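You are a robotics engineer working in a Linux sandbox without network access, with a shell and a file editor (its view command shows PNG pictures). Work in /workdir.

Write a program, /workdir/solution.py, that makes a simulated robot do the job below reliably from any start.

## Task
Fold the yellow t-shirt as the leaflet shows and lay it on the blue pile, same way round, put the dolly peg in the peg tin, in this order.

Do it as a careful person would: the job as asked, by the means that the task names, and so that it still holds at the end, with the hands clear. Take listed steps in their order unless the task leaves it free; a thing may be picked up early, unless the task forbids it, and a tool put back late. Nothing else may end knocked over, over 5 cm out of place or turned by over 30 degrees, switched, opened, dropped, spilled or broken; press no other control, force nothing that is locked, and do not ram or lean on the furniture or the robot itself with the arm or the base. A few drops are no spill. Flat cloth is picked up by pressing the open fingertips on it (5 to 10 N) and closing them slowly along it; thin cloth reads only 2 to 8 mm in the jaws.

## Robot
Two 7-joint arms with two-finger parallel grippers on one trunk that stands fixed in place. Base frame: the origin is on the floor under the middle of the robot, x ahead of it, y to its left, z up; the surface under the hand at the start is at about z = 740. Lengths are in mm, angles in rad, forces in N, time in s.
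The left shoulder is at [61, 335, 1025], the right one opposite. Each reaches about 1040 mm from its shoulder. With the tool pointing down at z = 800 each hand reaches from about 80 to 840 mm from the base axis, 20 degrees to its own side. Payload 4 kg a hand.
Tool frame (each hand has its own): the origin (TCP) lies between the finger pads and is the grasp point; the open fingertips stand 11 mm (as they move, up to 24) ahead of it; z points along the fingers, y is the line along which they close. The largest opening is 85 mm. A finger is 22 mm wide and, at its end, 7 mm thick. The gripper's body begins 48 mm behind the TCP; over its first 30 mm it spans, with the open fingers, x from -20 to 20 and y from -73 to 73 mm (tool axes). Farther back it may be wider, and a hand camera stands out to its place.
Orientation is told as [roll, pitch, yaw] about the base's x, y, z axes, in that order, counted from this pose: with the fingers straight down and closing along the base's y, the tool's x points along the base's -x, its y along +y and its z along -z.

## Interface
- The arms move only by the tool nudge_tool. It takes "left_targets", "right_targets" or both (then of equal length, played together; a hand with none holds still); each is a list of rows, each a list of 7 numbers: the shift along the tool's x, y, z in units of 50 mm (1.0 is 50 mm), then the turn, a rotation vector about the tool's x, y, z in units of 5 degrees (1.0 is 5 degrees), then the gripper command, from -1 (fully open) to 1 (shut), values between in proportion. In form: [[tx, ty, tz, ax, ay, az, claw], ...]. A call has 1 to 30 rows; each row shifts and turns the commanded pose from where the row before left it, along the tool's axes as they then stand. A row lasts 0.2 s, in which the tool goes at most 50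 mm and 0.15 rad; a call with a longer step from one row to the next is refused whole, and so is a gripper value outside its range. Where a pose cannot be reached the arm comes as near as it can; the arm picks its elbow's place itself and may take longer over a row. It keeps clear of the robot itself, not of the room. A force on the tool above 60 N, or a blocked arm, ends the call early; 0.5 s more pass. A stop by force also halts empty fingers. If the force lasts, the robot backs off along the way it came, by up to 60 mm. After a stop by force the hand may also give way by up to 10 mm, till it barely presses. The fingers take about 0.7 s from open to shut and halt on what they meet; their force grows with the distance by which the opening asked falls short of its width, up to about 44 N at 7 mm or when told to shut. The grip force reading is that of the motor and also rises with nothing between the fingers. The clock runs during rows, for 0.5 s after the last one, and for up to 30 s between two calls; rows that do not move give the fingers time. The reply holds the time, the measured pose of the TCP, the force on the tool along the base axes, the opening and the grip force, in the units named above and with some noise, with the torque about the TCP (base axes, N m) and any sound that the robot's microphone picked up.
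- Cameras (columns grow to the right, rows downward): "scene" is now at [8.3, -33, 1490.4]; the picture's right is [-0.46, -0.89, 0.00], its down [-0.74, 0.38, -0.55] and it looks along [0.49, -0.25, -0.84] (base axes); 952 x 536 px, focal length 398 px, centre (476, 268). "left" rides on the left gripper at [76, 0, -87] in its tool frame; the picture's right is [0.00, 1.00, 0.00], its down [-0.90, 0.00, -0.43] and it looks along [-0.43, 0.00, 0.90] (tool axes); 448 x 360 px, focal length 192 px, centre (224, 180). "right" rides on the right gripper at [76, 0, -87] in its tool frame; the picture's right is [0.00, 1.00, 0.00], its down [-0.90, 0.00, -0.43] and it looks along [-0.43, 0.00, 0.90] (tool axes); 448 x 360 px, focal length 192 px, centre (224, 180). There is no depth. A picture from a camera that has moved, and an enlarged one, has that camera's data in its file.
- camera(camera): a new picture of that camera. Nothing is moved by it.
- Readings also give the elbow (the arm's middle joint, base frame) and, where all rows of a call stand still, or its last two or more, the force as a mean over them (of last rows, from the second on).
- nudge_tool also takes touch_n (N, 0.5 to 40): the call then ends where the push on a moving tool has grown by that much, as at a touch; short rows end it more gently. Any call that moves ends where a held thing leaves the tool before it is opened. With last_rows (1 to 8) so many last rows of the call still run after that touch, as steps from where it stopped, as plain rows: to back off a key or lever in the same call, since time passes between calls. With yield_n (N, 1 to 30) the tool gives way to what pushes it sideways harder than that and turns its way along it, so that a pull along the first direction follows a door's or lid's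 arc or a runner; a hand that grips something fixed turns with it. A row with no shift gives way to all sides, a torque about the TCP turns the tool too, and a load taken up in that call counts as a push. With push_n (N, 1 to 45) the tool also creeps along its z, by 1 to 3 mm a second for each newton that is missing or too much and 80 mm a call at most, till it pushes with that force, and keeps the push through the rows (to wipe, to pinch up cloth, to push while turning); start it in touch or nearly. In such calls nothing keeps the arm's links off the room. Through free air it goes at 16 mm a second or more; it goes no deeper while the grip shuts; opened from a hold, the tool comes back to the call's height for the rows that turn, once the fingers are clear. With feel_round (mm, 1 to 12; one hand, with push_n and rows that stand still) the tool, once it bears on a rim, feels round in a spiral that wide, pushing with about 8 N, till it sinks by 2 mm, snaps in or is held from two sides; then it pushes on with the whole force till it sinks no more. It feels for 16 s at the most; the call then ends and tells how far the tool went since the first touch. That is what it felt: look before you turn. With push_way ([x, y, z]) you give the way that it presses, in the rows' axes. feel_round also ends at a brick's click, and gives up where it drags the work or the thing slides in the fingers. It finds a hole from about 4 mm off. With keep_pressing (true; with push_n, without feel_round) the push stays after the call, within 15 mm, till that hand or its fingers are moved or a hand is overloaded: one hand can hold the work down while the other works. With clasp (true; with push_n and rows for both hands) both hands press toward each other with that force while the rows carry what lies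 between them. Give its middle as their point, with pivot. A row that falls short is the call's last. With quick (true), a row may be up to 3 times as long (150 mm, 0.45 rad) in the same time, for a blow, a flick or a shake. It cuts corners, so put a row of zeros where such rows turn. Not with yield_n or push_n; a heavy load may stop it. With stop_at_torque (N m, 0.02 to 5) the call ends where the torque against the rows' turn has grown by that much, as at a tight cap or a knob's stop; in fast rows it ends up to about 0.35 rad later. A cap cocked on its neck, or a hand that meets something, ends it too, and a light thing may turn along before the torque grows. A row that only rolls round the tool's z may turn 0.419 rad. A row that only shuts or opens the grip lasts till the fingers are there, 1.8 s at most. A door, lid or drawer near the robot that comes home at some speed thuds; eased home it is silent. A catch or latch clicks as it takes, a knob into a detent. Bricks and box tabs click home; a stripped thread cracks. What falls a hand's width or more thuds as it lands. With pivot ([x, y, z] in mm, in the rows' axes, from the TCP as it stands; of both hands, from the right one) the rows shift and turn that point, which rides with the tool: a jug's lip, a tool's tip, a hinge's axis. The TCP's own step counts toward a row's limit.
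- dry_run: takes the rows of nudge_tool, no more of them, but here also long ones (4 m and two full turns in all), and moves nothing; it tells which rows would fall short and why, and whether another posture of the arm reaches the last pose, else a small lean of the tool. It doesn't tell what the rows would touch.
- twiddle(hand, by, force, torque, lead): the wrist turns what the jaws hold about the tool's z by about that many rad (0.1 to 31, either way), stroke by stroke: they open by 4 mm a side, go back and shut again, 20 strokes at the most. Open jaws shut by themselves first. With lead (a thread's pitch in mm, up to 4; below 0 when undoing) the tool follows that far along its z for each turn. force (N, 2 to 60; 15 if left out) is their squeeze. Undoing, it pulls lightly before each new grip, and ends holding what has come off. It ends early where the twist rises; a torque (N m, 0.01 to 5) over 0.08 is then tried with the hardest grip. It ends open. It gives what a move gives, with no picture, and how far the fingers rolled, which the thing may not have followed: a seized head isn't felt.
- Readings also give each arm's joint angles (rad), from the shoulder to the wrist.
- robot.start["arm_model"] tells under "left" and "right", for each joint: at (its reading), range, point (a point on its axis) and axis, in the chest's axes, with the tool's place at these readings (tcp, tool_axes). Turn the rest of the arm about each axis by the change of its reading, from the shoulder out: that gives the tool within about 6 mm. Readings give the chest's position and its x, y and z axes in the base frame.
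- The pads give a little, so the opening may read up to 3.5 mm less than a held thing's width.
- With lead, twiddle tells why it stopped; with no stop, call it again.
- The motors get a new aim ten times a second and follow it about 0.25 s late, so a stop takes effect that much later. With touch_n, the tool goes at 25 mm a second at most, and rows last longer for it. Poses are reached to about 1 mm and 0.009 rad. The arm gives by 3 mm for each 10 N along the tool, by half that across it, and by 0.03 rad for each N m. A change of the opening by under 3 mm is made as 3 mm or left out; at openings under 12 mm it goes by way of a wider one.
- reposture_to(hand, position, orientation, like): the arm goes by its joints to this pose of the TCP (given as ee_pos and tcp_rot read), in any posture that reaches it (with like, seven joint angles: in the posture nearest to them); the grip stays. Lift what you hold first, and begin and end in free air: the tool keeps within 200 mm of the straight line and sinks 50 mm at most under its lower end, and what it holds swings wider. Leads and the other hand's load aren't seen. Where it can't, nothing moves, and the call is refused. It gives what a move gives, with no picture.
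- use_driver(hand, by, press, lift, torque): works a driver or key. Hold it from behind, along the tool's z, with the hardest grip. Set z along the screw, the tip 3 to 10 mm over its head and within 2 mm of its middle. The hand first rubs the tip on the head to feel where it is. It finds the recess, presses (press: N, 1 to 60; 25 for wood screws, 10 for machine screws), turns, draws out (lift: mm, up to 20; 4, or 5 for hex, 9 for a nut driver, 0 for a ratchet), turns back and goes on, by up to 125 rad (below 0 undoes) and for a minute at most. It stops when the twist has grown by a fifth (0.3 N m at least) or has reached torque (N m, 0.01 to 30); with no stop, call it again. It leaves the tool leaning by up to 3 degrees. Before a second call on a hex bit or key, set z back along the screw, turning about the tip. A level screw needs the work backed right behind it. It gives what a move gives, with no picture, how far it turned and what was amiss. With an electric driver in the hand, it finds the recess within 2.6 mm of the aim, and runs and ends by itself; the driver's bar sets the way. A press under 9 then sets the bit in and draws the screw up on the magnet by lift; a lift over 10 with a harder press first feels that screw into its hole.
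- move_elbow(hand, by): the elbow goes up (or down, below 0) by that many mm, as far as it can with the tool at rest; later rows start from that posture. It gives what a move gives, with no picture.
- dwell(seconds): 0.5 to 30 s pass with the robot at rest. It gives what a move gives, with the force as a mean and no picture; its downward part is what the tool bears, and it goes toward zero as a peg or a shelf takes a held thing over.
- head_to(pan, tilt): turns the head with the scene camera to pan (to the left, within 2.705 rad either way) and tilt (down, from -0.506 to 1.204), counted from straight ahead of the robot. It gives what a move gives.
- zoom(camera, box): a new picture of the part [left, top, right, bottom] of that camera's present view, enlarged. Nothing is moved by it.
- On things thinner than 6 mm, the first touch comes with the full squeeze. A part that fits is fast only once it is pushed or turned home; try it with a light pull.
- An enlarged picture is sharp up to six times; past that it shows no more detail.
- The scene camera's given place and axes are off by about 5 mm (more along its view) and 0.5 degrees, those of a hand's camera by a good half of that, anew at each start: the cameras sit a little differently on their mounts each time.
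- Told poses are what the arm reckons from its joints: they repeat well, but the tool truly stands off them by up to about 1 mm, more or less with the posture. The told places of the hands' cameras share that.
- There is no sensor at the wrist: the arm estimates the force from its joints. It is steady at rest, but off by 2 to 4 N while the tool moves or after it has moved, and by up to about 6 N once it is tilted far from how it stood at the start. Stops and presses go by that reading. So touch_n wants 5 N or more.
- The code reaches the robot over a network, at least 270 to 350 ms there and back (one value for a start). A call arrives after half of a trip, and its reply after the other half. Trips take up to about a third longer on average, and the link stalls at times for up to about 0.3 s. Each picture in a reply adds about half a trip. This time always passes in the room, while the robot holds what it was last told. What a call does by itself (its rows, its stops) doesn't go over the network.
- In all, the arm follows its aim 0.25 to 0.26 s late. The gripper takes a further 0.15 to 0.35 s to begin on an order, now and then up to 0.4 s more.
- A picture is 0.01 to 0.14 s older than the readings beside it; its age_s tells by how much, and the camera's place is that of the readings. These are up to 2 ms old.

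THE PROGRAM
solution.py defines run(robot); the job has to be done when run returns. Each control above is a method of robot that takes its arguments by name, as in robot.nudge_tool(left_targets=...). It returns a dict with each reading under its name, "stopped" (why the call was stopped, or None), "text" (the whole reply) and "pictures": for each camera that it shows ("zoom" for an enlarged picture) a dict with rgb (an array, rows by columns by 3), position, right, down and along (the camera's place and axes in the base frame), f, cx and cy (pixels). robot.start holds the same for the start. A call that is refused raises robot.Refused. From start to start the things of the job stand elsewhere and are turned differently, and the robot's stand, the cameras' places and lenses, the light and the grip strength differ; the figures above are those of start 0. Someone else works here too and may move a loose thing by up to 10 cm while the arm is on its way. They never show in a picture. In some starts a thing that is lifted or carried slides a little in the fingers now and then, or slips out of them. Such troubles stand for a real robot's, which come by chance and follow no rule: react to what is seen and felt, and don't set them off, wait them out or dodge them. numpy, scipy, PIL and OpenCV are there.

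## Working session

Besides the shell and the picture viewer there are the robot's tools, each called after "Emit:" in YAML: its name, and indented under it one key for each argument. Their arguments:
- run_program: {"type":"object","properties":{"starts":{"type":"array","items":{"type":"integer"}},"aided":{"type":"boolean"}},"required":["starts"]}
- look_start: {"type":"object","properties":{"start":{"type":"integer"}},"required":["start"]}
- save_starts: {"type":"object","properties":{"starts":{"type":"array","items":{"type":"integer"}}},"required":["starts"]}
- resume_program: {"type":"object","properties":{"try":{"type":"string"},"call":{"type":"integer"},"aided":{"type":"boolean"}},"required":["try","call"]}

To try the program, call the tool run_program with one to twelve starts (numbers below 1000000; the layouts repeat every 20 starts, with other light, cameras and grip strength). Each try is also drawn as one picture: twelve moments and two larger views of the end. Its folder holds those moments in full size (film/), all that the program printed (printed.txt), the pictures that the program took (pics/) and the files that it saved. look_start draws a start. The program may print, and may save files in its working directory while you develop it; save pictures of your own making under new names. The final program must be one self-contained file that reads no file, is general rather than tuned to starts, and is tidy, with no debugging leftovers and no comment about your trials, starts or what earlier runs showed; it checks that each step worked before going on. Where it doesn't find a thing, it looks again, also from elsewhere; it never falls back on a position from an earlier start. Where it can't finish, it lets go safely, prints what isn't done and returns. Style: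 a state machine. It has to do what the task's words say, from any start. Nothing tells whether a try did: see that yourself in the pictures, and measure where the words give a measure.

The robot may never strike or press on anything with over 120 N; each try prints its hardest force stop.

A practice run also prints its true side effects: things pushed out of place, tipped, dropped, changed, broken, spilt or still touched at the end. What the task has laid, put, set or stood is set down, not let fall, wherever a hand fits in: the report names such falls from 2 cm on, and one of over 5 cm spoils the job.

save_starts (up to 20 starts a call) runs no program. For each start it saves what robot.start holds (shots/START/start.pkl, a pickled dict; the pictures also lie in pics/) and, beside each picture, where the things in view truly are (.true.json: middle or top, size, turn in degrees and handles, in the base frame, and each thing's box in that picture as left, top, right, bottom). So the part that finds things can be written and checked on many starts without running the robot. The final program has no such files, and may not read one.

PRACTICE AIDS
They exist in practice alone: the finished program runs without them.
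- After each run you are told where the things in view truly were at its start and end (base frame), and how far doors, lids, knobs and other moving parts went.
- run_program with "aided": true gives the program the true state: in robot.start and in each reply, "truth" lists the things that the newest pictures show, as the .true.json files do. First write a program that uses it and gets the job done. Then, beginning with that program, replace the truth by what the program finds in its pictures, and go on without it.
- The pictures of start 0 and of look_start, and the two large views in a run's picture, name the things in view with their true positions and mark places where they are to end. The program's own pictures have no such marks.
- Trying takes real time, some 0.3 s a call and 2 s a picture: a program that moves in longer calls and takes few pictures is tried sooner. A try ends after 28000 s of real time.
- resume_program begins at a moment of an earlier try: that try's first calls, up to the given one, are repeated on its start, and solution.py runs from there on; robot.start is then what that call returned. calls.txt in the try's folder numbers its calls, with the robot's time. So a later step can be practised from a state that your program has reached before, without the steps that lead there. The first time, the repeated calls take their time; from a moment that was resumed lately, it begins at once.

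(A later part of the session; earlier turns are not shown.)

```bash
cd /workdir && sed -n 1,620p solution.py
```

```text
"""Fold the yellow t-shirt as the leaflet shows, lay it on the blue pile, put the peg in the tin.

Lengths are in mm and angles in degrees, in the robot's base frame.
"""
import re
from collections import Counter, namedtuple
from contextlib import suppress
from enum import Enum

import cv2
import numpy as np
from scipy.optimize import least_squares
from scipy.spatial import cKDTree
from scipy.spatial.transform import Rotation

# The things.
TABLE = 740.0
CLOTH = TABLE + 3
PILE_TOP = TABLE + 42
TIN_FLOOR, TIN_RIM, TIN_WIDTH = TABLE + 4, TABLE + 35, 75.0
FOLDED_WIDTH, FOLDED_LENGTH = 180.0, 220.0      # from the leaflet
TOLERANCE = 17.0                                # from the leaflet

# The robot.
SIDE = {"left": 1, "right": -1}
OTHER = {"left": "right", "right": "left"}
FINGERS_DOWN = np.diag([-1.0, 1.0, -1.0])
TCP_TO_TIP, WRIST_TO_TIP = 23.5, 333.0
MIN_STRETCH, MAX_STRETCH = 268.0, 712.0         # from shoulder to wrist
HEAD_PAN, HEAD_TILT = -0.08, 1.06               # rad
ROWS_PER_CALL = 30

# How cloth is pinched: the inner fingertip stands `depth` inside the edge.
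# Jaws that read less than `thickness` have missed a layer.
Pinch = namedtuple("Pinch", "depth opening force thickness")
SHOULDER_PINCH = Pinch(30, 38, 7, 2.75)
SIDE_PINCH = Pinch(29, 33, 7, 1.5)
HEM_PINCH = Pinch(28, 36, 7, 1.8)
BUNDLE_PINCH = Pinch(40, 50, 9, 5.0)

# How it is folded.
SHOULDER_GRIP = 160.0                           # from the shirt's middle line
SLACK, TAUT = -6.0, 6.0                         # the hem lands best when slack, the sleeves when taut
SLEEVE_SLACK = 8.0                              # the sleeve winds round the fingers as they turn
SLEEVE_TURN, HEM_TURN = 104.5, 109.5            # the hands swing round these lines
HEM_FOLD = 21.0                                 # and round this one, past half the shirt's length
LAY_END = 24.0                                  # the hands end this far inside the pile's edge
LAY_DRAG = 27.0                                 # the collar lands this far out and is drawn in
BUNDLE_YAW = {"left": 90.0, "right": -270.0}    # both hand cameras on the side of the pile
PATS = ((-40, -45, 90), (-40, 0, 90), (-40, 45, 90), (65, 0, 0))    # u, v and yaw on the pile
PEG_GRIP = 5.0                                  # fingertips above the peg's underside
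ATTEMPTS = 4


class Trouble(Exception):
    """A step did not go as it should."""


class FellShort(Trouble):
    """An arm could not reach a pose."""


# ---------------------------------------------------------------- plane geometry

Box = namedtuple("Box", "centre angle length width")


def unit(angle):
    return np.array([np.cos(np.radians(angle)), np.sin(np.radians(angle))])


def bearing(vector):
    return float(np.degrees(np.arctan2(vector[1], vector[0])))


def wrap(angle, about=0.0, period=360.0):
    return (angle - about + period / 2) % period - period / 2 + about


def distance(a, b):
    return float(np.linalg.norm(np.asarray(a) - b))


def mirrored(vector, normal):
    return vector - 2 * (vector @ normal) * normal


def bounding_box(points):
    centre, size, angle = cv2.minAreaRect(points.astype("f4"))
    angle += 90 * (size[1] > size[0])
    return Box(np.array(centre), wrap(angle, period=180), max(size), min(size))


def ends_of(box):
    return box.centre + np.outer([-0.5, 0.5], box.length * unit(box.angle))


def normals(outline):
    along = np.roll(outline, -5, 0) - np.roll(outline, 5, 0)
    along /= np.maximum(np.linalg.norm(along, axis=1, keepdims=True), 1e-6)
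    normal = np.c_[along[:, 1], -along[:, 0]]
    return normal if np.sum((outline - outline.mean(0)) * normal) > 0 else -normal


def edge_near(outline, point):
    """The outline's point next to `point`, and the direction that leads out there."""
    nearest = np.argmin(np.linalg.norm(outline - point, axis=1))
    around = outline[np.linalg.norm(outline - outline[nearest], axis=1) < 18]
    centre = around.mean(0)
    out = np.linalg.svd(around - centre)[2][1]
    out *= np.sign(out @ normals(outline)[nearest])
    return outline[nearest] + out * ((centre - outline[nearest]) @ out), bearing(out)


class Shape:
    """An outline in its own frame: u runs along `angle`, v to the left of it."""

    def __init__(self, outline, angle):
        self.outline, self.angle = outline, angle
        self.eu, self.ev = unit(angle), unit(angle + 90)
        self.u, self.v = outline @ self.eu, outline @ self.ev
        self.area = cv2.contourArea(outline.astype("f4"))

    def at(self, u, v):
        return u * self.eu + v * self.ev

    def side(self, u0, u1, sign):
        """v as a line in u, along the left (1) or right (-1) edge."""
        return self._fit(self.u, self.v, u0, u1, sign)

    def end(self, v0, v1, sign):
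        """u as a line in v, along the front (1) or back (-1) edge."""
        return self._fit(self.v, self.u, v0, v1, sign)

    @staticmethod
    def _fit(a, b, a0, a1, sign):
        x = np.linspace(a0, a1, 30)
        y = np.array([sign * np.max(sign * b[abs(a - t) < 1.5], initial=-1e4) for t in x])
        i, j = np.triu_indices(30, 8)
        slope = np.median((y[j] - y[i]) / (x[j] - x[i]))
        return np.poly1d([slope, np.median(y - slope * x)])


class Garment(Shape):
    """A shape squared to its straight sides; u runs from the collar to the `foot`."""

    def __init__(self, outline, angle, straight=(200, 40), square_to=(1, -1)):
        for _ in range(4):
            super().__init__(outline, angle)
            top = np.percentile(self.u, 92)
            self.edge = {s: self.side(top - straight[0], top - straight[1], s) for s in (1, -1)}
            angle += np.degrees(np.arctan(np.mean([self.edge[s][1] for s in square_to])))
        self.waist = top - np.mean(straight)
        self.middle = np.mean([edge(self.waist) for edge in self.edge.values()])
        self.half = self.edge[1](self.waist) - self.middle
        self.foot = self.end(self.middle - 0.75 * self.half, self.middle + 0.75 * self.half, 1)
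        self.collar = self.u.min()
        self.length = self.foot(self.middle) - self.collar

    def between_sides(self, u0, u1):
        u = (u0 + u1) / 2
        return self.at(u, (self.side(u0, u1, 1)(u) + self.side(u0, u1, -1)(u)) / 2)

    def corner_gap(self, side):
        """How far the cloth stays from the point where its side and its foot would meet."""
        v = self.edge[side](self.foot(self.middle))
        return np.linalg.norm(self.outline - self.at(self.foot(v), v), axis=1).min()


class Bundle(Garment):
    """A folded shirt."""

    def __init__(self, outline, angle):
        super().__init__(outline, angle, straight=(170, 25))
        self.centre = self.at(self.collar + self.length / 2, self.middle)

    def collar_is_back(self):
        """The neckline makes that end hollow."""
        back = self.end(self.middle - 20, self.middle + 20, -1)(self.middle) - self.u.min()
        front = self.u.max() - self.end(self.middle - 20, self.middle + 20, 1)(self.middle)
        return back > front


# ---------------------------------------------------------------- poses of a hand
# A pose is [x, y, z of the fingertips, yaw, lean toward x, lean toward y, opening].

def pose(xy, z, yaw, lean=(0, 0), opening=0.0):
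    return np.array([xy[0], xy[1], z, yaw, lean[0], lean[1], opening], float)


def alter(p, shift=(0, 0), up=0.0, z=None, lean=None, opening=None):
    return pose(p[:2] + shift, (p[2] if z is None else z) + up, p[3],
                p[4:6] if lean is None else lean, p[6] if opening is None else opening)


def leaning(lean):
    return Rotation.from_rotvec([-lean[1], lean[0], 0], degrees=True).as_matrix()


def axes(p):
    return leaning(p[4:6]) @ Rotation.from_euler("z", p[3], degrees=True).as_matrix() @ FINGERS_DOWN


def tcp(p):
    return p[:3] - TCP_TO_TIP * axes(p)[:, 2]


def pose_from_axes(tip, tool, yaw_about, opening):
    back = -tool[:, 2]
    tilt = np.degrees(np.arccos(np.clip(back[2], -1, 1)))
    lean = tilt * back[:2] / max(np.linalg.norm(back[:2]), 1e-9)
    upright = leaning(lean).T @ tool @ FINGERS_DOWN
    return pose(tip, tip[2], wrap(bearing(upright[:, 0]), yaw_about), lean, opening)


def tipped(p, lean):
    """The pose tilted as a whole about its fingertips."""
    return pose_from_axes(p[:3], leaning(lean) @ axes(p), p[3], p[6])


def shoulder(hand):
    return np.array([61.0, 335.0 * SIDE[hand], 1025.0])


def arm_vector(hand, p):
    return p[:3] - WRIST_TO_TIP * axes(p)[:, 2] - shoulder(hand)


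def stretch(hand, p):
    return np.linalg.norm(arm_vector(hand, p))


def reachable(hand, p, along=None):
    """The pose, leant as little as is needed to bring the wrist within the arm's range."""
    if MIN_STRETCH <= stretch(hand, p) <= MAX_STRETCH:
        return p
    if along is None:
        along = unit(bearing(arm_vector(hand, p)))
    nearest = []
    for extra in np.arange(0.5, 55, 0.5):
        for sign in (1, -1):
            q = alter(p, lean=p[4:6] + sign * extra * along)
            miss = max(MIN_STRETCH - stretch(hand, q), stretch(hand, q) - MAX_STRETCH)
            if miss <= 0:
                return q
            nearest.append((miss + 0.3 * extra, q))
    return min(nearest, key=lambda item: item[0])[1]


def upright_pose(hand, xy, z, angle, opening):
    """Fingers down and closing across `angle`, whichever way round is easier for the wrist."""
    easy = bearing(xy - shoulder(hand)[:2]) + SIDE[hand] * 115
    return pose(xy, z, wrap(angle, easy, 180), opening=opening)


def rest_pose(hand):
    return pose((400, SIDE[hand] * 500), TABLE + 140, SIDE[hand] * 90, opening=30)


def corner_drop(lean):
    """How far a leaning fingertip's lower corner is below its middle."""
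    return 11 * np.sin(np.radians(lean))


def on_cloth(p, clearance=3.0):
    """The pose lowered till the lower corner of a fingertip is just above the table."""
    return alter(p, z=TABLE + clearance + corner_drop(np.linalg.norm(p[4:6])))


def pinch_pose(hand, edge, outward, yaw_about, pinch, lean=0.0):
    """Open fingertips astride the cloth's edge, leaning along that edge only."""
    along = unit(outward + 90)
    if along @ (shoulder(hand)[:2] - edge) < 0:
        along = -along
    centre = edge - unit(outward) * (pinch.depth - pinch.opening / 2)
    p = pose(centre, TABLE + 5, wrap(outward - 90, yaw_about, 180), along * lean, pinch.opening)
    return on_cloth(reachable(hand, p, along))


def shoulder_pinches(shirt):
    poses = {}
    for hand, side in SIDE.items():
        v = shirt.middle + side * np.sign(shirt.ev[1]) * SHOULDER_GRIP
        seam = shirt.end(v - 40, v + 40, -1)
        outward = wrap(shirt.angle - 180 - np.degrees(np.arctan(seam[1])))
        poses[hand] = pinch_pose(hand, shirt.at(seam(v), v), outward, side * 110, SHOULDER_PINCH)
    return poses


def arc(start, end, steps):
    """Poses that take a flap of cloth over its fold line, slack enough not to pull on it."""
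    height = 0.38 * distance(start[:2], end[:2])
    path = []
    for t in np.arange(1, steps + 1) / steps:
        p = start + (end - start) * t
        p[:2] = start[:2] + (end - start)[:2] * (1 - np.cos(np.pi * t)) / 2
        path.append(alter(p, up=height * np.sin(np.pi * t), opening=0))
    return path


# ---------------------------------------------------------------- the arms

class Arms:
    """Moves both hands through poses; raises Trouble where they do not get there."""

    def __init__(self, robot):
        self.robot, self.reading = robot, robot.start
        self.now = {}
        self.trail = None           # the way that pinched cloth has come
        self.holding = None         # the hand that holds the peg
        for hand, side in SIDE.items():
            azimuth = bearing(self.reading[hand + "_ee_pos"] - shoulder(hand))
            twist = np.degrees(self.reading[hand + "_joint angles"][6])
            self.now[hand] = self.measured(hand, azimuth + side * (180 - twist), min(self.width(hand), 85))

    def width(self, hand):
        return self.reading[hand + "_width"]

    def frame(self, hand):
        turn = Rotation.from_euler("xyz", self.reading[hand + "_tcp_rot"]).as_matrix()
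        return np.array(self.reading[hand + "_ee_pos"], float), turn @ FINGERS_DOWN

    def measured(self, hand, yaw_about, opening):
        place, tool = self.frame(hand)
        return pose_from_axes(place + TCP_TO_TIP * tool[:, 2], tool, yaw_about, opening)

    def rows(self, hand, path):
        place, tool = self.frame(hand)
        rows = []
        for p in path:
            turn = Rotation.from_matrix(tool.T @ axes(p)).as_rotvec(degrees=True)
            grip = np.clip(1 - 2 * p[6] / 85, -1, 1)
            rows.append([float(x) for x in (*(tool.T @ (tcp(p) - place) / 50), *(turn / 5), grip)])
            place, tool = tcp(p), axes(p)
        return rows

    def send(self, paths, **options):
        """One call. Tells what kept the hands from the paths' ends, if anything did."""
        targets = {hand + "_targets": self.rows(hand, path) for hand, path in paths.items()}
        self.reading = self.robot.nudge_tool(**targets, **options)
        leeway = 30 if "push_n" in options else 12
        short = any(distance(self.frame(hand)[0], tcp(path[-1])) > leeway for hand, path in paths.items())
        why = self.reading["stopped"] or ("a hand fell short" if short else None)
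        for hand, path in paths.items():
            p = path[-1]
            if why:
                p = min(path, key=lambda q: distance(self.frame(hand)[0], tcp(q)))
                p = self.measured(hand, p[3], p[6])
            self.now[hand] = p
        return why

    def play(self, paths, **options):
        count = max(len(path) for path in paths.values())
        for first in range(0, count, ROWS_PER_CALL):
            why = self.send({h: path[first:first + ROWS_PER_CALL] for h, path in paths.items()}, **options)
            lost = re.search(r"row (\d+).*left the tool", why or "")
            if lost and not (self.trail or self.holding):
                # Cloth that was only touched has come off the fingertips.
                rest = {hand: path[first + int(lost[1]):] or path[-1:] for hand, path in paths.items()}
                return self.play(self.plan(rest), **options)
            if why:
                raise Trouble(why) if self.reading["stopped"] else FellShort(why)

    def plan(self, keys, step=46.0):
        """Rows through the key poses, in step for both hands and within the limits of a row."""
        paths = {hand: [self.now[hand]] for hand in keys}
        start = {hand: self.now[hand] for hand in keys}
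        for i in range(max(len(poses) for poses in keys.values())):
            goal = {hand: poses[min(i, len(poses) - 1)] for hand, poses in keys.items()}
            gaps = {hand: goal[hand] - start[hand] for hand in keys}
            least = max(max(np.linalg.norm(g[:3]) / step, np.linalg.norm(g[3:6]) / 7.8) for g in gaps.values())
            for count in range(max(1, int(np.ceil(least))), 150):
                legs = {hand: [reachable(hand, start[hand] + gap * j / count) for j in range(count + 1)]
                        for hand, gap in gaps.items()}
                if all(distance(tcp(a), tcp(b)) < 48
                       and Rotation.from_matrix(axes(a).T @ axes(b)).magnitude() < 0.14
                       for leg in legs.values() for a, b in zip(leg, leg[1:])):
                    break
            for hand in keys:
                paths[hand] += legs[hand][1:]
            start = goal
        return {hand: path[1:] for hand, path in paths.items()}

    def move(self, keys, step=46.0):
        self.play(self.plan(keys, step))

    def move_roughly(self, keys):
        """For empty hands that only have to get away: each goes as far as its arm allows."""
        try:
            self.move(keys)
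        except FellShort:
            for hand, poses in keys.items():
                with suppress(FellShort):
                    self.move({hand: [alter(self.now[hand], z=poses[-1][2], opening=poses[-1][6])]})

    def touch_down(self, hand, z):
        """Sinks toward z till something is felt; gives the height reached."""
        goal = alter(self.now[hand], z=z)
        self.send(self.plan({hand: [goal]}, step=5), touch_n=8)
        self.now[hand] = self.measured(hand, goal[3], goal[6])
        return self.now[hand][2]

    def grip(self, hand, opening, up=0.0):
        self.play({hand: [alter(self.now[hand], up=up, opening=opening)] * 5})

    def pinch(self, hands, pinch):
        """Presses the fingertips on the cloth, closes them slowly along it and eases off the table."""
        shares = (1, 1, 0.8, 0.6, 0.4, 0.2, 0, 0)
        poses = {hand: self.now[hand] for hand in hands}
        for attempt in range(ATTEMPTS - 1):
            if attempt:
                poses = {hand: alter(p, opening=p[6] + 6) for hand, p in poses.items()}
                self.move({hand: [alter(p, up=6)] * 6 + [p] for hand, p in poses.items()})
            self.play({hand: [alter(p, opening=p[6] * share) for share in shares] for hand, p in poses.items()},
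                      push_n=pinch.force)
            self.move({hand: [alter(p, up=9, opening=0)] for hand, p in poses.items()})
            poses = {hand: p for hand, p in poses.items() if self.width(hand) < pinch.thickness}
            if not poses:
                break
        self.trail = {hand: [self.now[hand]] for hand in hands}
        self.check_cloth()

    def check_cloth(self):
        for hand in self.trail:
            if self.width(hand) < 0.8:
                raise Trouble(f"the {hand} hand holds no cloth")

    def carry(self, keys, step=46.0, settle=0):
        """Moves pinched cloth, and notes the way so that it can be taken back."""
        paths = {hand: path + path[-1:] * settle for hand, path in self.plan(keys, step).items()}
        for hand, path in paths.items():
            self.trail[hand] += path
        self.play(paths)
        self.check_cloth()

    def take_back(self):
        """Lays pinched cloth down again along the way that it came."""
        hand = next(iter(self.trail))
        reached = int(np.argmin([distance(p[:3], self.now[hand][:3]) for p in self.trail[hand]]))
        self.move({hand: trail[reached::-1] for hand, trail in self.trail.items()})

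    def release(self, keys):
        """Waits at the first key pose for the fingers to open, then goes through the others."""
        self.trail = self.holding = None
        self.move_roughly({hand: poses[:1] * 4 + poses for hand, poses in keys.items()})

    def reposture(self, hand):
        p = rest_pose(hand)
        try:
            self.reading = self.robot.reposture_to(
                hand=hand, position=tcp(p).tolist(),
                orientation=Rotation.from_matrix(axes(p) @ FINGERS_DOWN).as_euler("xyz").tolist(),
                like=[-0.46, 0.33, 0.0, 1.9, 0.0, 1.0, 2.03])
        except self.robot.Refused:
            return False
        self.now[hand] = self.measured(hand, p[3], self.now[hand][6])
        return distance(self.now[hand][:3], p[:3]) < 12

    def rest(self, *hands):
        """Brings hands to their rest, in the posture from which all steps begin."""
        for hand in hands or SIDE:
            if not self.reposture(hand):
                self.move_roughly({hand: [alter(self.now[hand], z=TABLE + 200), rest_pose(hand)]})
                if not self.reposture(hand):
                    raise Trouble(f"the {hand} arm does not get to its rest")

    def withdraw(self, last=None):
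        """Moves the hands apart and to their rest; `last` has to unwind on its way."""
        keys = {}
        for hand, p in self.now.items():
            outward = SIDE[hand] * np.clip(SIDE[hand] * (rest_pose(hand)[1] - p[1]), 0, 80)
            keys[hand] = [alter(p, (min(0, 520 - p[0]), outward), z=TABLE + 140)]
        if last:
            keys[last] = [rest_pose(last)]
        self.move_roughly(keys)
        self.rest(*sorted(SIDE, key=lambda hand: hand == last))


# ---------------------------------------------------------------- seeing
# Pictures are mapped onto level planes, at one pixel to the millimetre.

ORIGIN = np.array([100.0, -850.0])
GRID = np.stack(np.mgrid[0:850, 0:1650], -1) + ORIGIN
WORK_AREA = (abs(GRID[..., 0] - 480) < 200) & (abs(GRID[..., 1] + 100) < 600)
CAMERAS = ("scene", "left", "right")


class View:
    """A picture and its camera; `fix` corrects the camera's place and turn."""

    def __init__(self, picture, camera, fix=np.zeros(6)):
        self.picture, self.camera = picture, camera
        told = np.array([picture["right"], picture["down"], picture["along"]], float).T
        self.place = np.array(picture["position"], float) + told @ fix[:3]
        self.axes = told @ Rotation.from_rotvec(fix[3:], degrees=True).as_matrix()
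        self.centre = np.array([picture["cx"], picture["cy"]]) - 0.5

    def pixels(self, xy, z):
        q = (np.concatenate([xy, np.full(xy.shape[:-1] + (1,), z)], -1) - self.place) @ self.axes
        return self.centre + self.picture["f"] * q[..., :2] / np.maximum(q[..., 2:], 1.0)

    def on_plane(self, pixels, z):
        rays = np.c_[(pixels - self.centre) / self.picture["f"], np.ones(len(pixels))] @ self.axes.T
        return self.place[:2] + rays[:, :2] * (z - self.place[2]) / rays[:, 2:]

    def channels(self, z):
        uv = self.pixels(GRID, z).astype("f4")
        plane = cv2.remap(self.picture["rgb"], uv[..., 0], uv[..., 1], cv2.INTER_LINEAR)
        return without_cast(*cv2.GaussianBlur(plane.astype("f4"), (0, 0), 1.0).transpose(2, 0, 1))

    def glare(self):
        """The share of the picture that is too bright for shades of wood to be told apart."""
        return np.mean(self.picture["rgb"][..., 0] > 250)


def without_cast(r, g, b):
    """Takes out a strong colour cast, going by the table: it is as red as the shirt, but paler."""
    lit = WORK_AREA & (g > 35) & (r < 250) & (b < 1.2 * r)
    if lit.sum() < 20000:
        return r, g, b
    redness, blueness = r[lit] / g[lit], b[lit] / g[lit]
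    reds = np.percentile(redness, 78, method="nearest")
    blues = np.percentile(blueness[abs(redness / reds - 1) < 0.08], 85)
    return r * np.clip(reds, 1.14, 1.3) / reds, g, b * np.clip(blues, 0.75, 0.89) / max(blues, 0.6)


def morph(mask, operation, size):
    disc = cv2.getStructuringElement(cv2.MORPH_ELLIPSE, (size, size))
    return cv2.morphologyEx(mask.astype("u1"), operation, disc) > 0


def opened(mask, size):
    return morph(mask, cv2.MORPH_OPEN, size)


def closed(mask, size):
    return morph(mask, cv2.MORPH_CLOSE, size)


def outlines(mask, least_area):
    """The borders of the mask's patches, the largest first."""
    contours = cv2.findContours(mask.astype("u1"), cv2.RETR_EXTERNAL, cv2.CHAIN_APPROX_NONE)[0]
    return [contour[:, 0, ::-1] + ORIGIN for contour in sorted(contours, key=cv2.contourArea, reverse=True)
            if cv2.contourArea(contour) > least_area]


def filled(outline):
    mask = np.zeros(GRID.shape[:2], "u1")
    return cv2.fillPoly(mask, [np.round(outline - ORIGIN)[:, ::-1].astype("i4")], 1) > 0


def yellow(r, g, b):
    score = g - 1.25 * b
    sure = opened((score > 0.22 * g + 12) & (r > 0.9 * g) & (r < 1.4 * g), 7)
    if not sure.any():
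        return sure
    return opened((score > 0.4 * np.median(score[sure])) & (r > 0.85 * g) & (r < 1.5 * g), 5)


def blue(r, g, b):
    return opened((b > 1.3 * r + 4) & (b > 1.1 * g), 7)


def red(r, g, b):
    return opened(closed((r > 1.75 * g) & (r > 1.75 * b) & (r > 25), 9), 5)


def wood(r, g, b):
    """Bare table: about as warm in colour as most of what is in the middle of the work area."""
    plain = (g > 25) & (r < 1.6 * g) & (b > 0.58 * g) & (b < 1.15 * g)
    warmth = r / np.maximum(b, 1)
    sample = warmth[plain & WORK_AREA]
    return plain & (warmth > np.median(sample) / 1.22) if sample.size else plain


def shirt_edges(view, z=CLOTH):
    """The yellow cloth's outline, and which of its points lie against bare table."""
    channels = view.channels(z)
    found = outlines(yellow(*channels), 5000)
    if not found:
        return None
    outward = normals(found[0])
    i, j = np.clip(found[0] + 6 * outward - ORIGIN, 0, np.array(GRID.shape[:2]) - 1).astype(int).T
    return found[0] + 0.5 * outward, wood(*channels)[i, j]


def find_shirt(view, z=CLOTH):
    """The cloth's outline, if most of it is in plain sight."""
    edges = shirt_edges(view, z)
    return edges[0] if edges and edges[1].mean() > 0.6 else None


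def shows_print(view, outline):
    return np.sum(red(*view.channels(CLOTH)) & filled(outline)) > 1500


def find_bundle(view, colour, low, high, margin):
    """A folded shirt, collar away from the robot: what has its colour both at its foot and at its top."""
    for outline in outlines(colour(*view.channels(low)) & colour(*view.channels(high)), 20000):
        bundle = Bundle(outline, 180)
        if (abs(2 * bundle.half - FOLDED_WIDTH) < margin and abs(bundle.length - FOLDED_LENGTH) < margin
                and bundle.area > (1 - margin / 150) * 2 * bundle.half * bundle.length):
            return bundle
    return None


def find_pile(view):
    return find_bundle(view, blue, TABLE + 4, PILE_TOP - 6, margin=20)


def find_shirt_on_pile(view):
    return find_bundle(view, yellow, PILE_TOP + 4, PILE_TOP + 22, margin=50)


def find_tin(view):
    """What is red at the height of the rim, and red or behind the pile at the tin's foot."""
    foot = view.channels(TABLE + 2)
    for outline in outlines(red(*view.channels(TIN_RIM)) & closed(red(*foot) | blue(*foot) | yellow(*foot), 9), 4000):
        box = bounding_box(outline)
        hull = cv2.contourArea(cv2.convexHull(outline.astype("f4")))
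```

```bash
cd /workdir && sed -n 620,1233p solution.py
```

```text
        hull = cv2.contourArea(cv2.convexHull(outline.astype("f4")))
        if 126 < box.length < 152 and 64 < box.width < 105 and hull > 0.85 * box.length * box.width:
            # The far rim is the true one: the near wall adds to the patch where the pile hides its foot.
            away = unit(wrap(box.angle + 90, bearing(box.centre - view.place[:2]), 180))
            return box._replace(centre=box.centre + away * (box.width - TIN_WIDTH) / 2, width=TIN_WIDTH)
    return None


def peg_candidates(view):
    """Short bars of wood that are warmer in colour than what lies round them, each with its likeness to the peg."""
    r, g, b = view.channels(TABLE + 12)
    table = wood(r, g, b)
    if not table.any() or view.glare() > 0.33:
        return []
    shirt = morph(opened((b < 0.58 * g) & (r < 1.45 * g), 19), cv2.MORPH_DILATE, 11)
    ground = table | shirt | red(r, g, b) | blue(r, g, b)
    bars = []
    for warmth in (r - b, 255 * (r - b) / (r + b + 20)):       # the second is the same in light and shade
        warmth = np.clip(warmth, 0, 255) * (r < 1.65 * g)
        usual = np.maximum(cv2.medianBlur(warmth.astype("u1"), 61), max(0.9 * np.median(warmth[table]), 1))
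        contrast = warmth / usual - 1
        for least in (0.2, 0.33, 0.5):
            for outline in outlines(opened(closed(opened((contrast > least) & ~shirt, 3), 11), 7), 600):
                box = bounding_box(outline)
                if 72 < box.length < 112 and 10 < box.width < 32:
                    inside = filled(outline)
                    around = morph(inside, cv2.MORPH_DILATE, 31) & ~inside
                    size = np.exp(-((box.length - 93) / 22) ** 2 - ((box.width - 18) / 16) ** 2)
                    shape = size * (inside.sum() / (box.length * box.width)) ** 2
                    bars.append((min(contrast[inside].mean(), 0.7) * shape * ground[around].mean() ** 2, box))
    return bars


def find_peg(view, plausible):
    bars = [bar for bar in peg_candidates(view) if bar[0] > 0.12 and plausible(bar[1].centre)]
    return max(bars, key=lambda bar: bar[0])[1] if bars else None


def find_free_spot(view, wish, barred=False):
    """The place next to `wish` with bare table all round it."""
    bare = closed(wood(*view.channels(TABLE)), 15) & ~np.asarray(barred)
    spots = GRID[cv2.distanceTransform(bare.astype("u1"), cv2.DIST_L2, 5) > 65]
    gaps = np.linalg.norm(spots - wish, axis=1)
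    return spots[np.argmin(gaps)] if np.any(gaps < 150) else None


def calibrate(views):
    """Corrections of the cameras' mounts that make the shirt's outline agree with the first view."""
    spread = np.array([[5, 5, 8, 0.5, 0.5, 0.5]] + [[3, 3, 4, 0.3, 0.3, 0.3]] * 2).ravel()
    seen = [(view, shirt_edges(view)) for view in views]
    seen = [(view, view.pixels(edges[0], CLOTH), edges[1]) for view, edges in seen if edges]

    def on_table(fixes, k, pick=slice(None)):
        view, pixels, _ = seen[k]
        fix = fixes.reshape(3, 6)[CAMERAS.index(view.camera)]
        return View(view.picture, view.camera, fix).on_plane(pixels[pick], CLOTH)

    def misfit(fixes):
        gaps = [np.sum((on_table(fixes, k, i) - on_table(fixes, 0, j)) * outward[j], 1) / 3 for k, i, j in pairs]
        return np.concatenate(gaps + [0.7 * fixes / spread])

    fixes = np.zeros(18)
    for gate in (25, 12, 6, 4):
        reference, free = on_table(fixes, 0), np.flatnonzero(seen[0][2])
        outward, tree, pairs = normals(reference), cKDTree(reference[free]), []
        for k in range(1, len(seen)):
            points = on_table(fixes, k)
            gap, j = tree.query(points)
            alike = np.sum(normals(points) * outward[free[j]], 1) > 0.85
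            i = np.flatnonzero(seen[k][2] & (gap < gate) & alike)[::4]
            pairs.append((k, i, free[j[i]]))
        fixes = least_squares(misfit, fixes, loss="soft_l1", x_scale=spread).x
    return dict(zip(CAMERAS, fixes.reshape(3, 6)))


class Eyes:
    """Takes pictures, and looks from other places for what they do not show."""

    def __init__(self, robot, arms):
        self.robot, self.arms = robot, arms
        self.fix = {camera: np.zeros(6) for camera in CAMERAS}
        self.last = self.scene = None

    def turn_head(self, pan=HEAD_PAN):
        self.robot.head_to(pan=pan, tilt=HEAD_TILT)

    def look(self, camera="scene"):
        self.last = View(self.robot.camera(camera=camera)["pictures"][camera], camera, self.fix[camera])
        if camera == "scene":
            self.scene = self.last
        return self.last

    def look_closely(self, centre, reach):
        corners = self.scene.pixels(centre + reach * np.array([[1, 1], [1, -1], [-1, 1], [-1, -1]]), TABLE)
        size = np.array(self.scene.picture["rgb"].shape[1::-1]) - 1
        box = np.clip([corners.min(0), corners.max(0)], 0, size).astype(int).ravel().tolist()
        self.last = View(self.robot.zoom(camera="scene", box=box)["pictures"]["zoom"], "scene", self.fix["scene"])
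        return self.last

    def search(self, name, find, first=None):
        """What `find` makes of the first view that shows the thing. The hands must be free."""
        found = find(first or self.look())
        for attempt in (self.with_hands_raised, self.with_head_turned, self.with_hand_cameras):
            if found is None:
                found = attempt(find)
        if found is None:
            raise Trouble(f"the {name} is not to be seen")
        return found

    def search_whole(self, name, find):
        """For a thing that has to be measured, and that a resting hand may partly hide."""
        return self.with_hands_raised(find) or self.search(name, find)

    def with_hands_raised(self, find):
        self.arms.move({hand: [alter(rest_pose(hand), up=170)] for hand in SIDE})
        found = find(self.look())
        self.arms.move({hand: [rest_pose(hand)] for hand in SIDE})
        return found

    def with_head_turned(self, find):
        found = None
        for pan in (HEAD_PAN + 0.6, HEAD_PAN - 0.6):
            if found is None:
                self.turn_head(pan)
                found = find(self.look())
        self.turn_head()
        self.look()
        return found

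    def with_hand_cameras(self, find):
        found = None
        for hand, side in SIDE.items():
            for y in (500, 330, 160):
                if found is None:
                    self.arms.move({hand: [pose((450, side * y), TABLE + 230, side * 90, opening=85)]})
                    found = find(self.look(hand))
            self.arms.rest(hand)
        return found

    def check_unmoved(self, outline, z=CLOTH):
        """The arms can only hide cloth: where it shows beyond its outline, it has been moved."""
        beyond = yellow(*self.look().channels(z)) & ~morph(filled(outline), cv2.MORPH_DILATE, 13)
        near = morph(filled(outline), cv2.MORPH_DILATE, 41)
        if np.sum(beyond & near) > 400:
            raise Trouble("the shirt has been moved")


# ---------------------------------------------------------------- the job

class State(Enum):
    SURVEY = "find the things"
    CLEAR_PEG = "move the peg out of the shirt's way"
    TURN_FACE_DOWN = "turn the shirt face down"
    SPREAD_OUT = "spread it out"
    FOLD_RIGHT = "fold its right side in"
    FOLD_LEFT = "fold its left side in"
    FOLD_HEM = "fold its hem up to the collar"
    LAY_ON_PILE = "turn it over onto the pile"
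    SMOOTH = "pat it flat"
    TUCK_IN = "tuck in what juts out"
    CHECK_PILE = "check that it lies square on the pile"
    LOOK_FOR_PEG = "find the peg"
    PASS_PEG = "bring the peg within reach of the right hand"
    PEG_TO_TIN = "put the peg in the tin"
    DONE = "done"


AFTER_TROUBLE = {State.CLEAR_PEG: State.SURVEY, State.TURN_FACE_DOWN: State.SURVEY,
                 State.SMOOTH: State.CHECK_PILE, State.TUCK_IN: State.CHECK_PILE,
                 State.PASS_PEG: State.LOOK_FOR_PEG, State.PEG_TO_TIN: State.LOOK_FOR_PEG}


class Job:
    """The state machine: each state is a method that does its step and names the next state."""

    def __init__(self, robot):
        self.robot = robot
        self.arms = Arms(robot)
        self.eyes = Eyes(robot, self.arms)
        self.start_views = [View(robot.start["pictures"][hand], hand) for hand in SIDE]
        self.visits = Counter()
        self.overview = self.shirt = self.spread = self.laid = self.pile = self.peg = self.tin = None
        self.place = None           # where the collar of the face-down shirt is to lie
        self.no_peg_at = []         # places where a closer look showed no peg

    def run(self):
        state = State.SURVEY
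        while state is not State.DONE:
            self.visits[state] += 1
            if self.visits[state] > ATTEMPTS * (2 if state in AFTER_TROUBLE.values() else 1):
                steps = list(State)
                print("Not done:", "; ".join(step.value for step in steps[steps.index(state):-1]))
                return
            try:
                state = getattr(self, state.name.lower())()
            except (Trouble, ValueError, self.robot.Refused) as trouble:
                print(f"Could not {state.value}: {trouble}")
                self.let_go_safely()
                state = AFTER_TROUBLE.get(state, state)

    def let_go_safely(self):
        """Sets down whatever is held and takes the hands away; goes on even if a part fails."""
        arms = self.arms

        def put_down():
            if arms.trail:
                arms.take_back()
            elif arms.holding and self.holds_peg():
                arms.touch_down(arms.holding, TABLE + PEG_GRIP - 2)

        def lift_off():
            opened_hands = {hand: alter(p, opening=max(p[6], 28)) for hand, p in arms.now.items()}
            arms.release({hand: [p, alter(p, z=max(p[2], TABLE + 140))] for hand, p in opened_hands.items()})

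        for part in (put_down, lift_off, arms.withdraw):
            try:
                part()
            except (Trouble, self.robot.Refused) as trouble:
                print(f"While letting go: {trouble}")
        self.start_views = []

    # -------- the shirt

    def survey(self):
        self.eyes.turn_head()
        self.arms.rest()
        outline, self.overview = self.eyes.search("shirt", find_shirt), self.eyes.last
        if self.visits[State.TURN_FACE_DOWN] and not shows_print(self.overview, outline):
            return State.SPREAD_OUT
        self.measure_spread_shirt([])
        self.pile = self.eyes.search("pile", find_pile)
        if not self.pile.collar_is_back():
            print("The pile's collar does not seem to point away from the robot.")
        hem = self.shirt.at(self.shirt.foot(self.shirt.middle), self.shirt.middle)
        sleeve_span = np.ptp(self.shirt.v) / 2
        self.place = np.array([hem[0] + np.interp(hem[0], [190, 350], [25, -5]),
                               max(0, self.pile.outline[:, 1].max() + sleeve_span + 16)])
        self.peg = self.search_peg()
        return State.CLEAR_PEG if self.swept_by_shirt(ends_of(self.peg)).any() else State.TURN_FACE_DOWN

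    def measure_spread_shirt(self, more_views):
        told = [View(view.picture, view.camera) for view in [self.overview] + self.start_views + more_views]
        self.eyes.fix = calibrate(told)
        self.overview = View(told[0].picture, told[0].camera, self.eyes.fix[told[0].camera])
        self.shirt = Garment(shirt_edges(self.overview)[0], 180)

    def swept_by_shirt(self, points):
        """Which points the shirt will cover or brush as it is turned face down."""
        by_sleeve = points[..., 0] < self.place[0] + 0.58 * self.shirt.length
        middle = max(self.place[1], self.shirt.outline[:, 1].mean())
        edge = np.where(by_sleeve, self.place[1] + np.ptp(self.shirt.v) / 2, middle + self.shirt.half)
        return points[..., 1] < edge + 35

    def look_at_shirt(self, kind, z, centre=None):
        """The face-down shirt, with u running away from the robot."""
        view = self.eyes.look_closely(self.spread.outline.mean(0) if centre is None else centre, 295)
        return kind(self.eyes.search("shirt", lambda v: find_shirt(v, z), view), 0)

    def turn_face_down(self):
        arms, eyes = self.arms, self.eyes
        arms.move({hand: [alter(p, z=TABLE + 110)] for hand, p in shoulder_pinches(self.shirt).items()})
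        hand_views = [eyes.look(hand) for hand in SIDE]
        eyes.check_unmoved(self.shirt.outline)
        self.measure_spread_shirt(hand_views)
        self.swing_and_lay(self.shirt)
        return State.SPREAD_OUT

    def spread_out(self):
        """Checks how the shirt lies, and lays it out once more if a corner is tucked under."""
        shirt = self.spread = self.look_at_shirt(Garment, CLOTH, self.place + (self.shirt.length / 2, 0))
        if shows_print(self.eyes.last, shirt.outline):
            return State.SURVEY
        square = max(shirt.corner_gap(side) for side in SIDE.values()) < TOLERANCE
        if shirt.area > 0.85 * self.shirt.area and (square or self.visits[State.SPREAD_OUT] > 1):
            return State.FOLD_RIGHT
        self.arms.move({hand: [alter(p, z=TABLE + 110)] for hand, p in shoulder_pinches(shirt).items()})
        self.eyes.check_unmoved(shirt.outline)
        self.swing_and_lay(shirt)
        return State.SPREAD_OUT

    def swing_and_lay(self, shirt):
        """Lifts the shirt by its shoulders, swings it out and lays it down toward the robot."""
        arms, (x, y) = self.arms, self.place
        arms.move({hand: [p] for hand, p in shoulder_pinches(shirt).items()})
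        arms.pinch(SIDE, SHOULDER_PINCH)
        half = distance(arms.now["left"][:2], arms.now["right"][:2]) / 2
        aside = (shirt.at(shirt.foot(shirt.middle), shirt.middle)[1] - y) / 2

        def both(*keys):
            return {hand: [pose((x + ahead, y + left + side * (half + pull)), TABLE + height, side * 90,
                                (-pitch, -side * roll)) for ahead, left, height, pitch, roll, pull in keys]
                    for hand, side in SIDE.items()}

        swing = both((300, aside, 300, 20, 5, 0), (350, 0, 435, 45, 5, SLACK), (490, 0, 435, 60, 5, SLACK))
        arms.carry({hand: [alter(arms.now[hand], 25 * shirt.eu, up=50)] + swing[hand] for hand in SIDE}, step=42)
        arms.carry(both((445, 0, 385, 55, 5, SLACK), (355, 0, 297, 46, 5, SLACK), (250, 0, 195, 35, 5, TAUT),
                        (85, 0, 35, 20, 2.5, TAUT), (55, 0, 10, 20, 0, TAUT)), step=30)
        let_go = {hand: alter(p, opening=30) for hand, p in arms.now.items()}
        arms.release({hand: [p, alter(p, (-20, 0), up=25), alter(p, z=TABLE + 120)] for hand, p in let_go.items()})
        arms.withdraw()

    def fold_right(self):
        self.fold_side(-1)
        return State.FOLD_LEFT

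    def fold_left(self):
        self.fold_side(1)
        return State.FOLD_HEM

    def fold_side(self, side):
        """One hand takes the sleeve and the other the hem's corner, and they swing inward."""
        arms = self.arms
        hem_hand = "left" if side > 0 else "right"
< truncated lines 314-324 >
...IDE_PINCH, lean=8)}
        overhang = {hand: poses[hand][:2] @ out - side * middle - line
                    for hand, line in ((sleeve_hand, SLEEVE_TURN), (hem_hand, HEM_TURN))}
        hands = [hand for hand in (sleeve_hand, hem_hand) if overhang[hand] > 5]

        if hands:
            arms.move({hand: [alter(poses[hand], -out * 200 * (hand == sleeve_hand), z=TABLE + 90)] for hand in hands})
            self.eyes.check_unmoved(shirt.outline)
            arms.move({hand: [alter(poses[hand], z=TABLE + 45), poses[hand]] for hand in hands})
            arms.pinch(hands, SIDE_PINCH)
            paths, ways = {}, {}
            for hand in hands:
                p = poses[hand]
                ways[hand] = mirrored(unit(outward[hand]), out)
                end = p[:2] - 2 * overhang[hand] * out
                if hand == hem_hand:
                    lean, height = 40 * ways[hand] + mirrored(p[4:6], out), 14
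                else:
                    # Close to the trunk, a stronger lean would bring the elbow against the neck.
                    lean = np.interp(p[0], [300, 440], [19, 35]) * ways[hand] - 10 * out
                    height = 16 if side > 0 else 12
                    end += SLEEVE_SLACK * (shirt.eu + 0.4 * out)
                yaw = p[3] - 2 * (outward[hand] - outward[hem_hand])
                paths[hand] = arc(p, pose(end, TABLE + height, yaw, lean), 16)
            arms.carry(paths)
            for hand in hands:      # the hem stays held, so that the sleeve cannot draw the flap along
                self.slip_off({hand: ways[hand]})
            arms.withdraw(last=hem_hand)

        outline = self.look_at_shirt(Garment, CLOTH).outline
        width = FOLDED_WIDTH if side > 0 else (FOLDED_WIDTH + np.ptp(self.spread.v)) / 2
        if np.ptp(outline @ shirt.ev) > width + 2.5 * TOLERANCE:
            raise Trouble("that side still sticks out")

    def squared(self, shirt):
        """The shirt squared to its left edge while that is unfolded, else to its right; and its middle line."""
        side, half = (1, self.spread.half) if shirt.half > 0.67 * self.spread.half else (-1, FOLDED_WIDTH / 2)
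        if shirt.half < 0.93 * self.spread.half:
            shirt = Garment(shirt.outline, shirt.angle, square_to=(side,))
        return shirt, shirt.edge[side](shirt.waist) - side * half

    def slip_off(self, ways):
        """Opens the fingers and draws them off the cloth's edge, each along its way."""
        keys = {}
        for hand, way in ways.items():
            p = alter(reachable(hand, self.arms.now[hand]), 4 * way, up=7, opening=22)
            keys[hand] = [p, alter(p, 25 * way, up=14), alter(p, 35 * way, up=100)]
        self.arms.release(keys)

    def fold_hem(self):
        arms = self.arms
        strip = self.look_at_shirt(Garment, CLOTH + 3)
        if strip.length > 1.5 * FOLDED_LENGTH:
            poses = {}
            for hand, side in SIDE.items():
                v = strip.middle + side * (strip.half - 20)
                poses[hand] = pinch_pose(hand, strip.at(strip.foot(v), v), strip.angle, side * 270, HEM_PINCH, lean=4)
            arms.move({hand: [alter(p, SIDE[hand] * 30 * strip.ev, z=TABLE + 70)] for hand, p in poses.items()})
            self.eyes.check_unmoved(strip.outline, CLOTH + 3)
            arms.move({hand: [alter(p, z=TABLE + 35), p] for hand, p in poses.items()})
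            arms.pinch(SIDE, HEM_PINCH)
            hem = strip.collar + strip.length
            angle = bearing(strip.between_sides(hem - 70, hem - 15)
                            - strip.between_sides(strip.collar + 45, strip.collar + 105))
            axis, fold = unit(angle), strip.at(strip.collar + strip.length / 2 + HEM_FOLD, strip.middle)
            turn = 2 * (angle - strip.angle)
            flat = {hand: pose(fold + mirrored(p[:2] - fold, axis), TABLE + 24, p[3] + turn, p[4:6])
                    for hand, p in poses.items()}
            for pitch in range(35, -1, -5):
                ends = {hand: tipped(p, -axis * pitch) for hand, p in flat.items()}
                if all(stretch(hand, p) > MIN_STRETCH + 5 for hand, p in ends.items()):
                    break
            arms.carry({hand: arc(poses[hand], ends[hand], 22) for hand in SIDE})
            self.slip_off({hand: -axis for hand in SIDE})
            arms.withdraw()
        if self.look_at_shirt(Bundle, TABLE + 14).length > FOLDED_LENGTH + 3 * TOLERANCE:
            raise Trouble("the hem is not at the collar")
        return State.LAY_ON_PILE

    def over_pile(self, hand, grip, roll, key):
        """A pose over the pile; `key` is the way from its near edge, the height and the pitch."""
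        pile, (ahead, height, pitch) = self.pile, key
        xy = pile.at(pile.foot(pile.middle) - ahead, pile.middle - SIDE[hand] * grip)
        z = PILE_TOP + height + corner_drop(roll)
        p = pose(xy, z, BUNDLE_YAW[hand] + pile.angle - 180, -pile.ev * SIDE[hand] * roll)
        return tipped(p, pile.eu * pitch)

    def plan_laying(self, grip, length):
        """The keys of the laying, and for each hand the least roll with which it reaches them all."""
        def reaches(hand, roll):
            return all(MIN_STRETCH + 7 < stretch(hand, self.over_pile(hand, grip, roll, key)) < MAX_STRETCH
                       for key in keys)

        landing = LAY_END + length + LAY_DRAG
        for pitch, most in ((15, 35), (20, 40), (30, 45), (40, 45), (45, 50), (50, 55), (55, 60)):
            for last in (10, 0, -10, -20, 20):
                keys = [(landing + 5, length + 32, pitch), (landing, length - 3, pitch),
                        (LAY_END + 50, 38, last), (LAY_END + 10, 17, last), (LAY_END, 14, last)]
                choices = {"left": range(20, most + 1, 5), "right": range(15, 31, 5)}
                rolls = {hand: next((roll for roll in choices[hand] if reaches(hand, roll)), None) for hand in SIDE}
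                if None not in rolls.values():
                    return keys, rolls
        raise Trouble("the pile is out of reach")

    def lay_on_pile(self):
        """Hangs the bundle by its fold, lands its collar end on the pile and lays it toward the robot."""
        arms, eyes = self.arms, self.eyes
        self.pile = eyes.search_whole("pile", find_pile)
        bundle = self.look_at_shirt(Bundle, TABLE + 14)
        grip = bundle.half - 28
        length = bundle.foot(bundle.middle) - bundle.end(bundle.middle - grip, bundle.middle + grip, -1)(bundle.middle)
        keys, rolls = self.plan_laying(grip, length)
        poses = {}
        for hand, side in SIDE.items():
            v = bundle.middle + side * grip
            xy = bundle.at(bundle.foot(v) - BUNDLE_PINCH.depth + BUNDLE_PINCH.opening / 2, v)
            lean = side * rolls[hand] * bundle.ev
            p = on_cloth(pose(xy, 0, BUNDLE_YAW[hand] + bundle.angle, lean, BUNDLE_PINCH.opening), 8)
            poses[hand] = tipped(p, 10 * bundle.eu)     # the outer finger down to the table
        arms.move({hand: [alter(p, SIDE[hand] * 30 * bundle.ev, z=TABLE + 80)] for hand, p in poses.items()})
        eyes.check_unmoved(bundle.outline, TABLE + 14)
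        arms.move({hand: [alter(p, z=TABLE + 50), p] for hand, p in poses.items()})
        arms.pinch(SIDE, BUNDLE_PINCH)
        arms.carry({hand: [alter(p, -40 * bundle.eu, z=z) for z in (TABLE + 110, PILE_TOP + keys[0][1])]
                    for hand, p in arms.now.items()}, step=35)

        pile = find_pile(eyes.look())
        if pile and distance(pile.centre, self.pile.centre) > 12:
            self.pile = pile
        paths = {hand: [self.over_pile(hand, grip, rolls[hand], key) for key in keys] for hand in SIDE}
        arms.carry({hand: path[:1] for hand, path in paths.items()}, step=35, settle=6)
        arms.carry({hand: path[1:] for hand, path in paths.items()}, step=20)
        arms.release({hand: [alter(p, up=up, opening=40) for up in (3, 45, 100)] for hand, p in arms.now.items()})
        return State.SMOOTH

    def smooth(self):
        """Presses down the places where the cloth bulges after the laying."""
        arms, pile = self.arms, self.pile
        arms.move({"left": [alter(rest_pose("left"), (0, -150), up=20)]})
        arms.rest()
        for u, v, turn in PATS:
            above = upright_pose("right", pile.centre + pile.at(u, v), PILE_TOP + 55, pile.angle + turn, 40)
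            arms.move({"right": [alter(above, up=20), above]})
            arms.touch_down("right", PILE_TOP - 4)
            arms.move({"right": [above]})
        arms.move({"right": [alter(rest_pose("right"), up=20)]})
        return State.CHECK_PILE

    def tuck_in(self):
        """Pushes the cloth back over the pile's open side, with the fingertips just above the pile."""
        arms, pile, laid = self.arms, self.pile, self.laid
        u = np.mean(laid.u[laid.v < laid.v.min() + 3])
        outside, edge = (upright_pose("right", pile.at(u, v), PILE_TOP + 3, pile.angle, 0)
                         for v in (laid.v.min() - 25, pile.edge[-1](u) - 4))
        arms.move({"right": [alter(outside, up=67)]})
        arms.move({"right": [outside]}, step=25)
        arms.move({"right": [edge]}, step=5)
        arms.move({"right": [alter(edge, -20 * pile.ev, up=up) for up in (2, 67)]}, step=15)
        arms.move({"right": [alter(rest_pose("right"), up=20)]})
        return State.CHECK_PILE

    def check_pile(self):
        self.arms.rest()
        shirt, pile = self.eyes.search_whole("folded shirt", find_shirt_on_pile), self.pile
        laid = self.laid = Shape(shirt.outline, pile.angle)
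        if laid.v.min() < pile.v.min() - TOLERANCE and self.visits[State.TUCK_IN] < 2:
            return State.TUCK_IN
        gaps = [np.percentile(mine, share) - np.percentile(theirs, share)
                for mine, theirs in ((laid.u, pile.u), (laid.v, pile.v)) for share in (3, 97)]
        if np.max(np.abs(gaps)) > 1.5 * TOLERANCE:
            print(f"Not done: an edge of the shirt lies {np.max(np.abs(gaps)):.0f} mm off the pile's.")
        return State.LOOK_FOR_PEG

    # -------- the peg

    def doubted(self, place):
        return any(distance(place, other) < 30 for other in self.no_peg_at)

    def search_peg(self):
        """A place that a closer look has put in doubt counts only where no other is seen."""
        try:
            return self.eyes.search("peg", lambda view: find_peg(view, lambda place: not self.doubted(place)))
        except Trouble:
            peg = find_peg(self.eyes.look(), self.doubted)
            if peg is None:
                raise
            return peg

    def clear_peg(self):
        wish = self.place + (0.75 * self.shirt.length, 310)
        barred = self.swept_by_shirt(GRID)
        self.shift_peg(self.eyes.search("free place", lambda view: find_free_spot(view, wish, barred)))
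        return State.SURVEY

    def look_for_peg(self):
        self.peg = self.search_peg()
        tin = self.tin = self.eyes.search("tin", find_tin)
        offsets = ends_of(self.peg) - tin.centre
        if (np.all(abs(offsets @ unit(tin.angle)) < tin.length / 2 + 5)
                and np.all(abs(offsets @ unit(tin.angle + 90)) < tin.width / 2 + 5)):
            return State.DONE
        within_reach = stretch("right", pose(self.peg.centre, TABLE + 70, 0)) < MAX_STRETCH - 30
        return State.PEG_TO_TIN if within_reach else State.PASS_PEG

    def pass_peg(self):
        wish = self.spread.outline.mean(0)
        self.shift_peg(self.eyes.search("free place", lambda view: find_free_spot(view, wish)))
        return State.LOOK_FOR_PEG

    def holds_peg(self):
        return 9 < self.arms.width(self.arms.holding) < 24

    def pick_peg(self, hand):
        """Hovers over the peg till the hand's camera finds it where it was expected, then takes it."""
        arms, peg = self.arms, self.peg

        def over(box, height):
            return upright_pose(hand, box.centre, TABLE + height, box.angle, 46)

        def seen_near(box):
            def near(place):
                return distance(place, box.centre) < 130

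            for height in (60, 130):
                arms.move({hand: [over(box, height)]})
                seen = find_peg(self.eyes.look(hand), near)
                if seen:
                    return seen
            if self.eyes.last.glare() > 0.1 or self.doubted(box.centre):
                return find_peg(self.eyes.look(), near) or box      # the head's camera has to do
            self.no_peg_at.append(box.centre)
            raise Trouble("the peg is not under the hand")

        arms.move({hand: [over(peg, 110)]})
        for _ in range(ATTEMPTS):
            expected, peg = peg, seen_near(peg)
            if distance(peg.centre, expected.centre) < 12:
                break
        p = over(peg, 28)
        p[3] = wrap(p[3], arms.now[hand][3], 180)
        arms.move({hand: [p]})
        if arms.touch_down(hand, TABLE + PEG_GRIP) > TABLE + PEG_GRIP + 7:
            raise Trouble("the fingers met something above the table")
        arms.holding, self.no_peg_at = hand, []
        arms.grip(hand, 0)
        self.carry_peg([alter(arms.now[hand], z=TABLE + 30)])

    def carry_peg(self, keys):
        self.arms.move({self.arms.holding: keys}, step=30)
        if not self.holds_peg():
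            raise Trouble("the peg is not in the hand")

    def set_peg_down(self, floor):
        """Lets the peg go on the floor below it; keeps it where something higher is in the way."""
        arms, hand = self.arms, self.arms.holding
        above = arms.now[hand]
        if arms.touch_down(hand, floor + PEG_GRIP - 2) > floor + PEG_GRIP + 18:
            self.carry_peg([above])
            return False
        arms.holding = None
        arms.grip(hand, 28, up=2)
        arms.move({hand: [alter(arms.now[hand], z=TABLE + 140)]})
        arms.rest(hand)
        return True

    def shift_peg(self, spot):
        self.pick_peg("left")
        self.carry_peg([pose(spot, TABLE + 30, 90)])
        if not self.set_peg_down(TABLE):
            raise Trouble("the peg met something on its way down")

    def peg_to_tin(self):
        """Carries the peg low, round the pile, and lays it lengthwise in the tin."""
        tin = self.tin
        self.pick_peg("right")
        beside = self.pile.outline[:, 1].max() + 110
        yaw = wrap(tin.angle, -90, 180)
        lane = (tin.centre[0], max(beside, tin.centre[1] + 200))
        x, y = self.arms.now["right"][:2]
        self.carry_peg([pose((x, max(lane[1], y)), TABLE + 30, yaw), pose(lane, TABLE + 30, yaw)])
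        for _ in range(ATTEMPTS):
            tin = find_tin(self.eyes.look()) or tin
            self.carry_peg([pose(lane, TIN_RIM + 20, yaw), pose(tin.centre, TIN_RIM + 20, wrap(tin.angle, yaw, 180))])
            if self.set_peg_down(TIN_FLOOR):
                return State.LOOK_FOR_PEG
            self.carry_peg([pose(lane, TIN_RIM + 20, yaw)])
        raise Trouble("the peg does not go down into it")


def run(robot):
    Job(robot).run()
```

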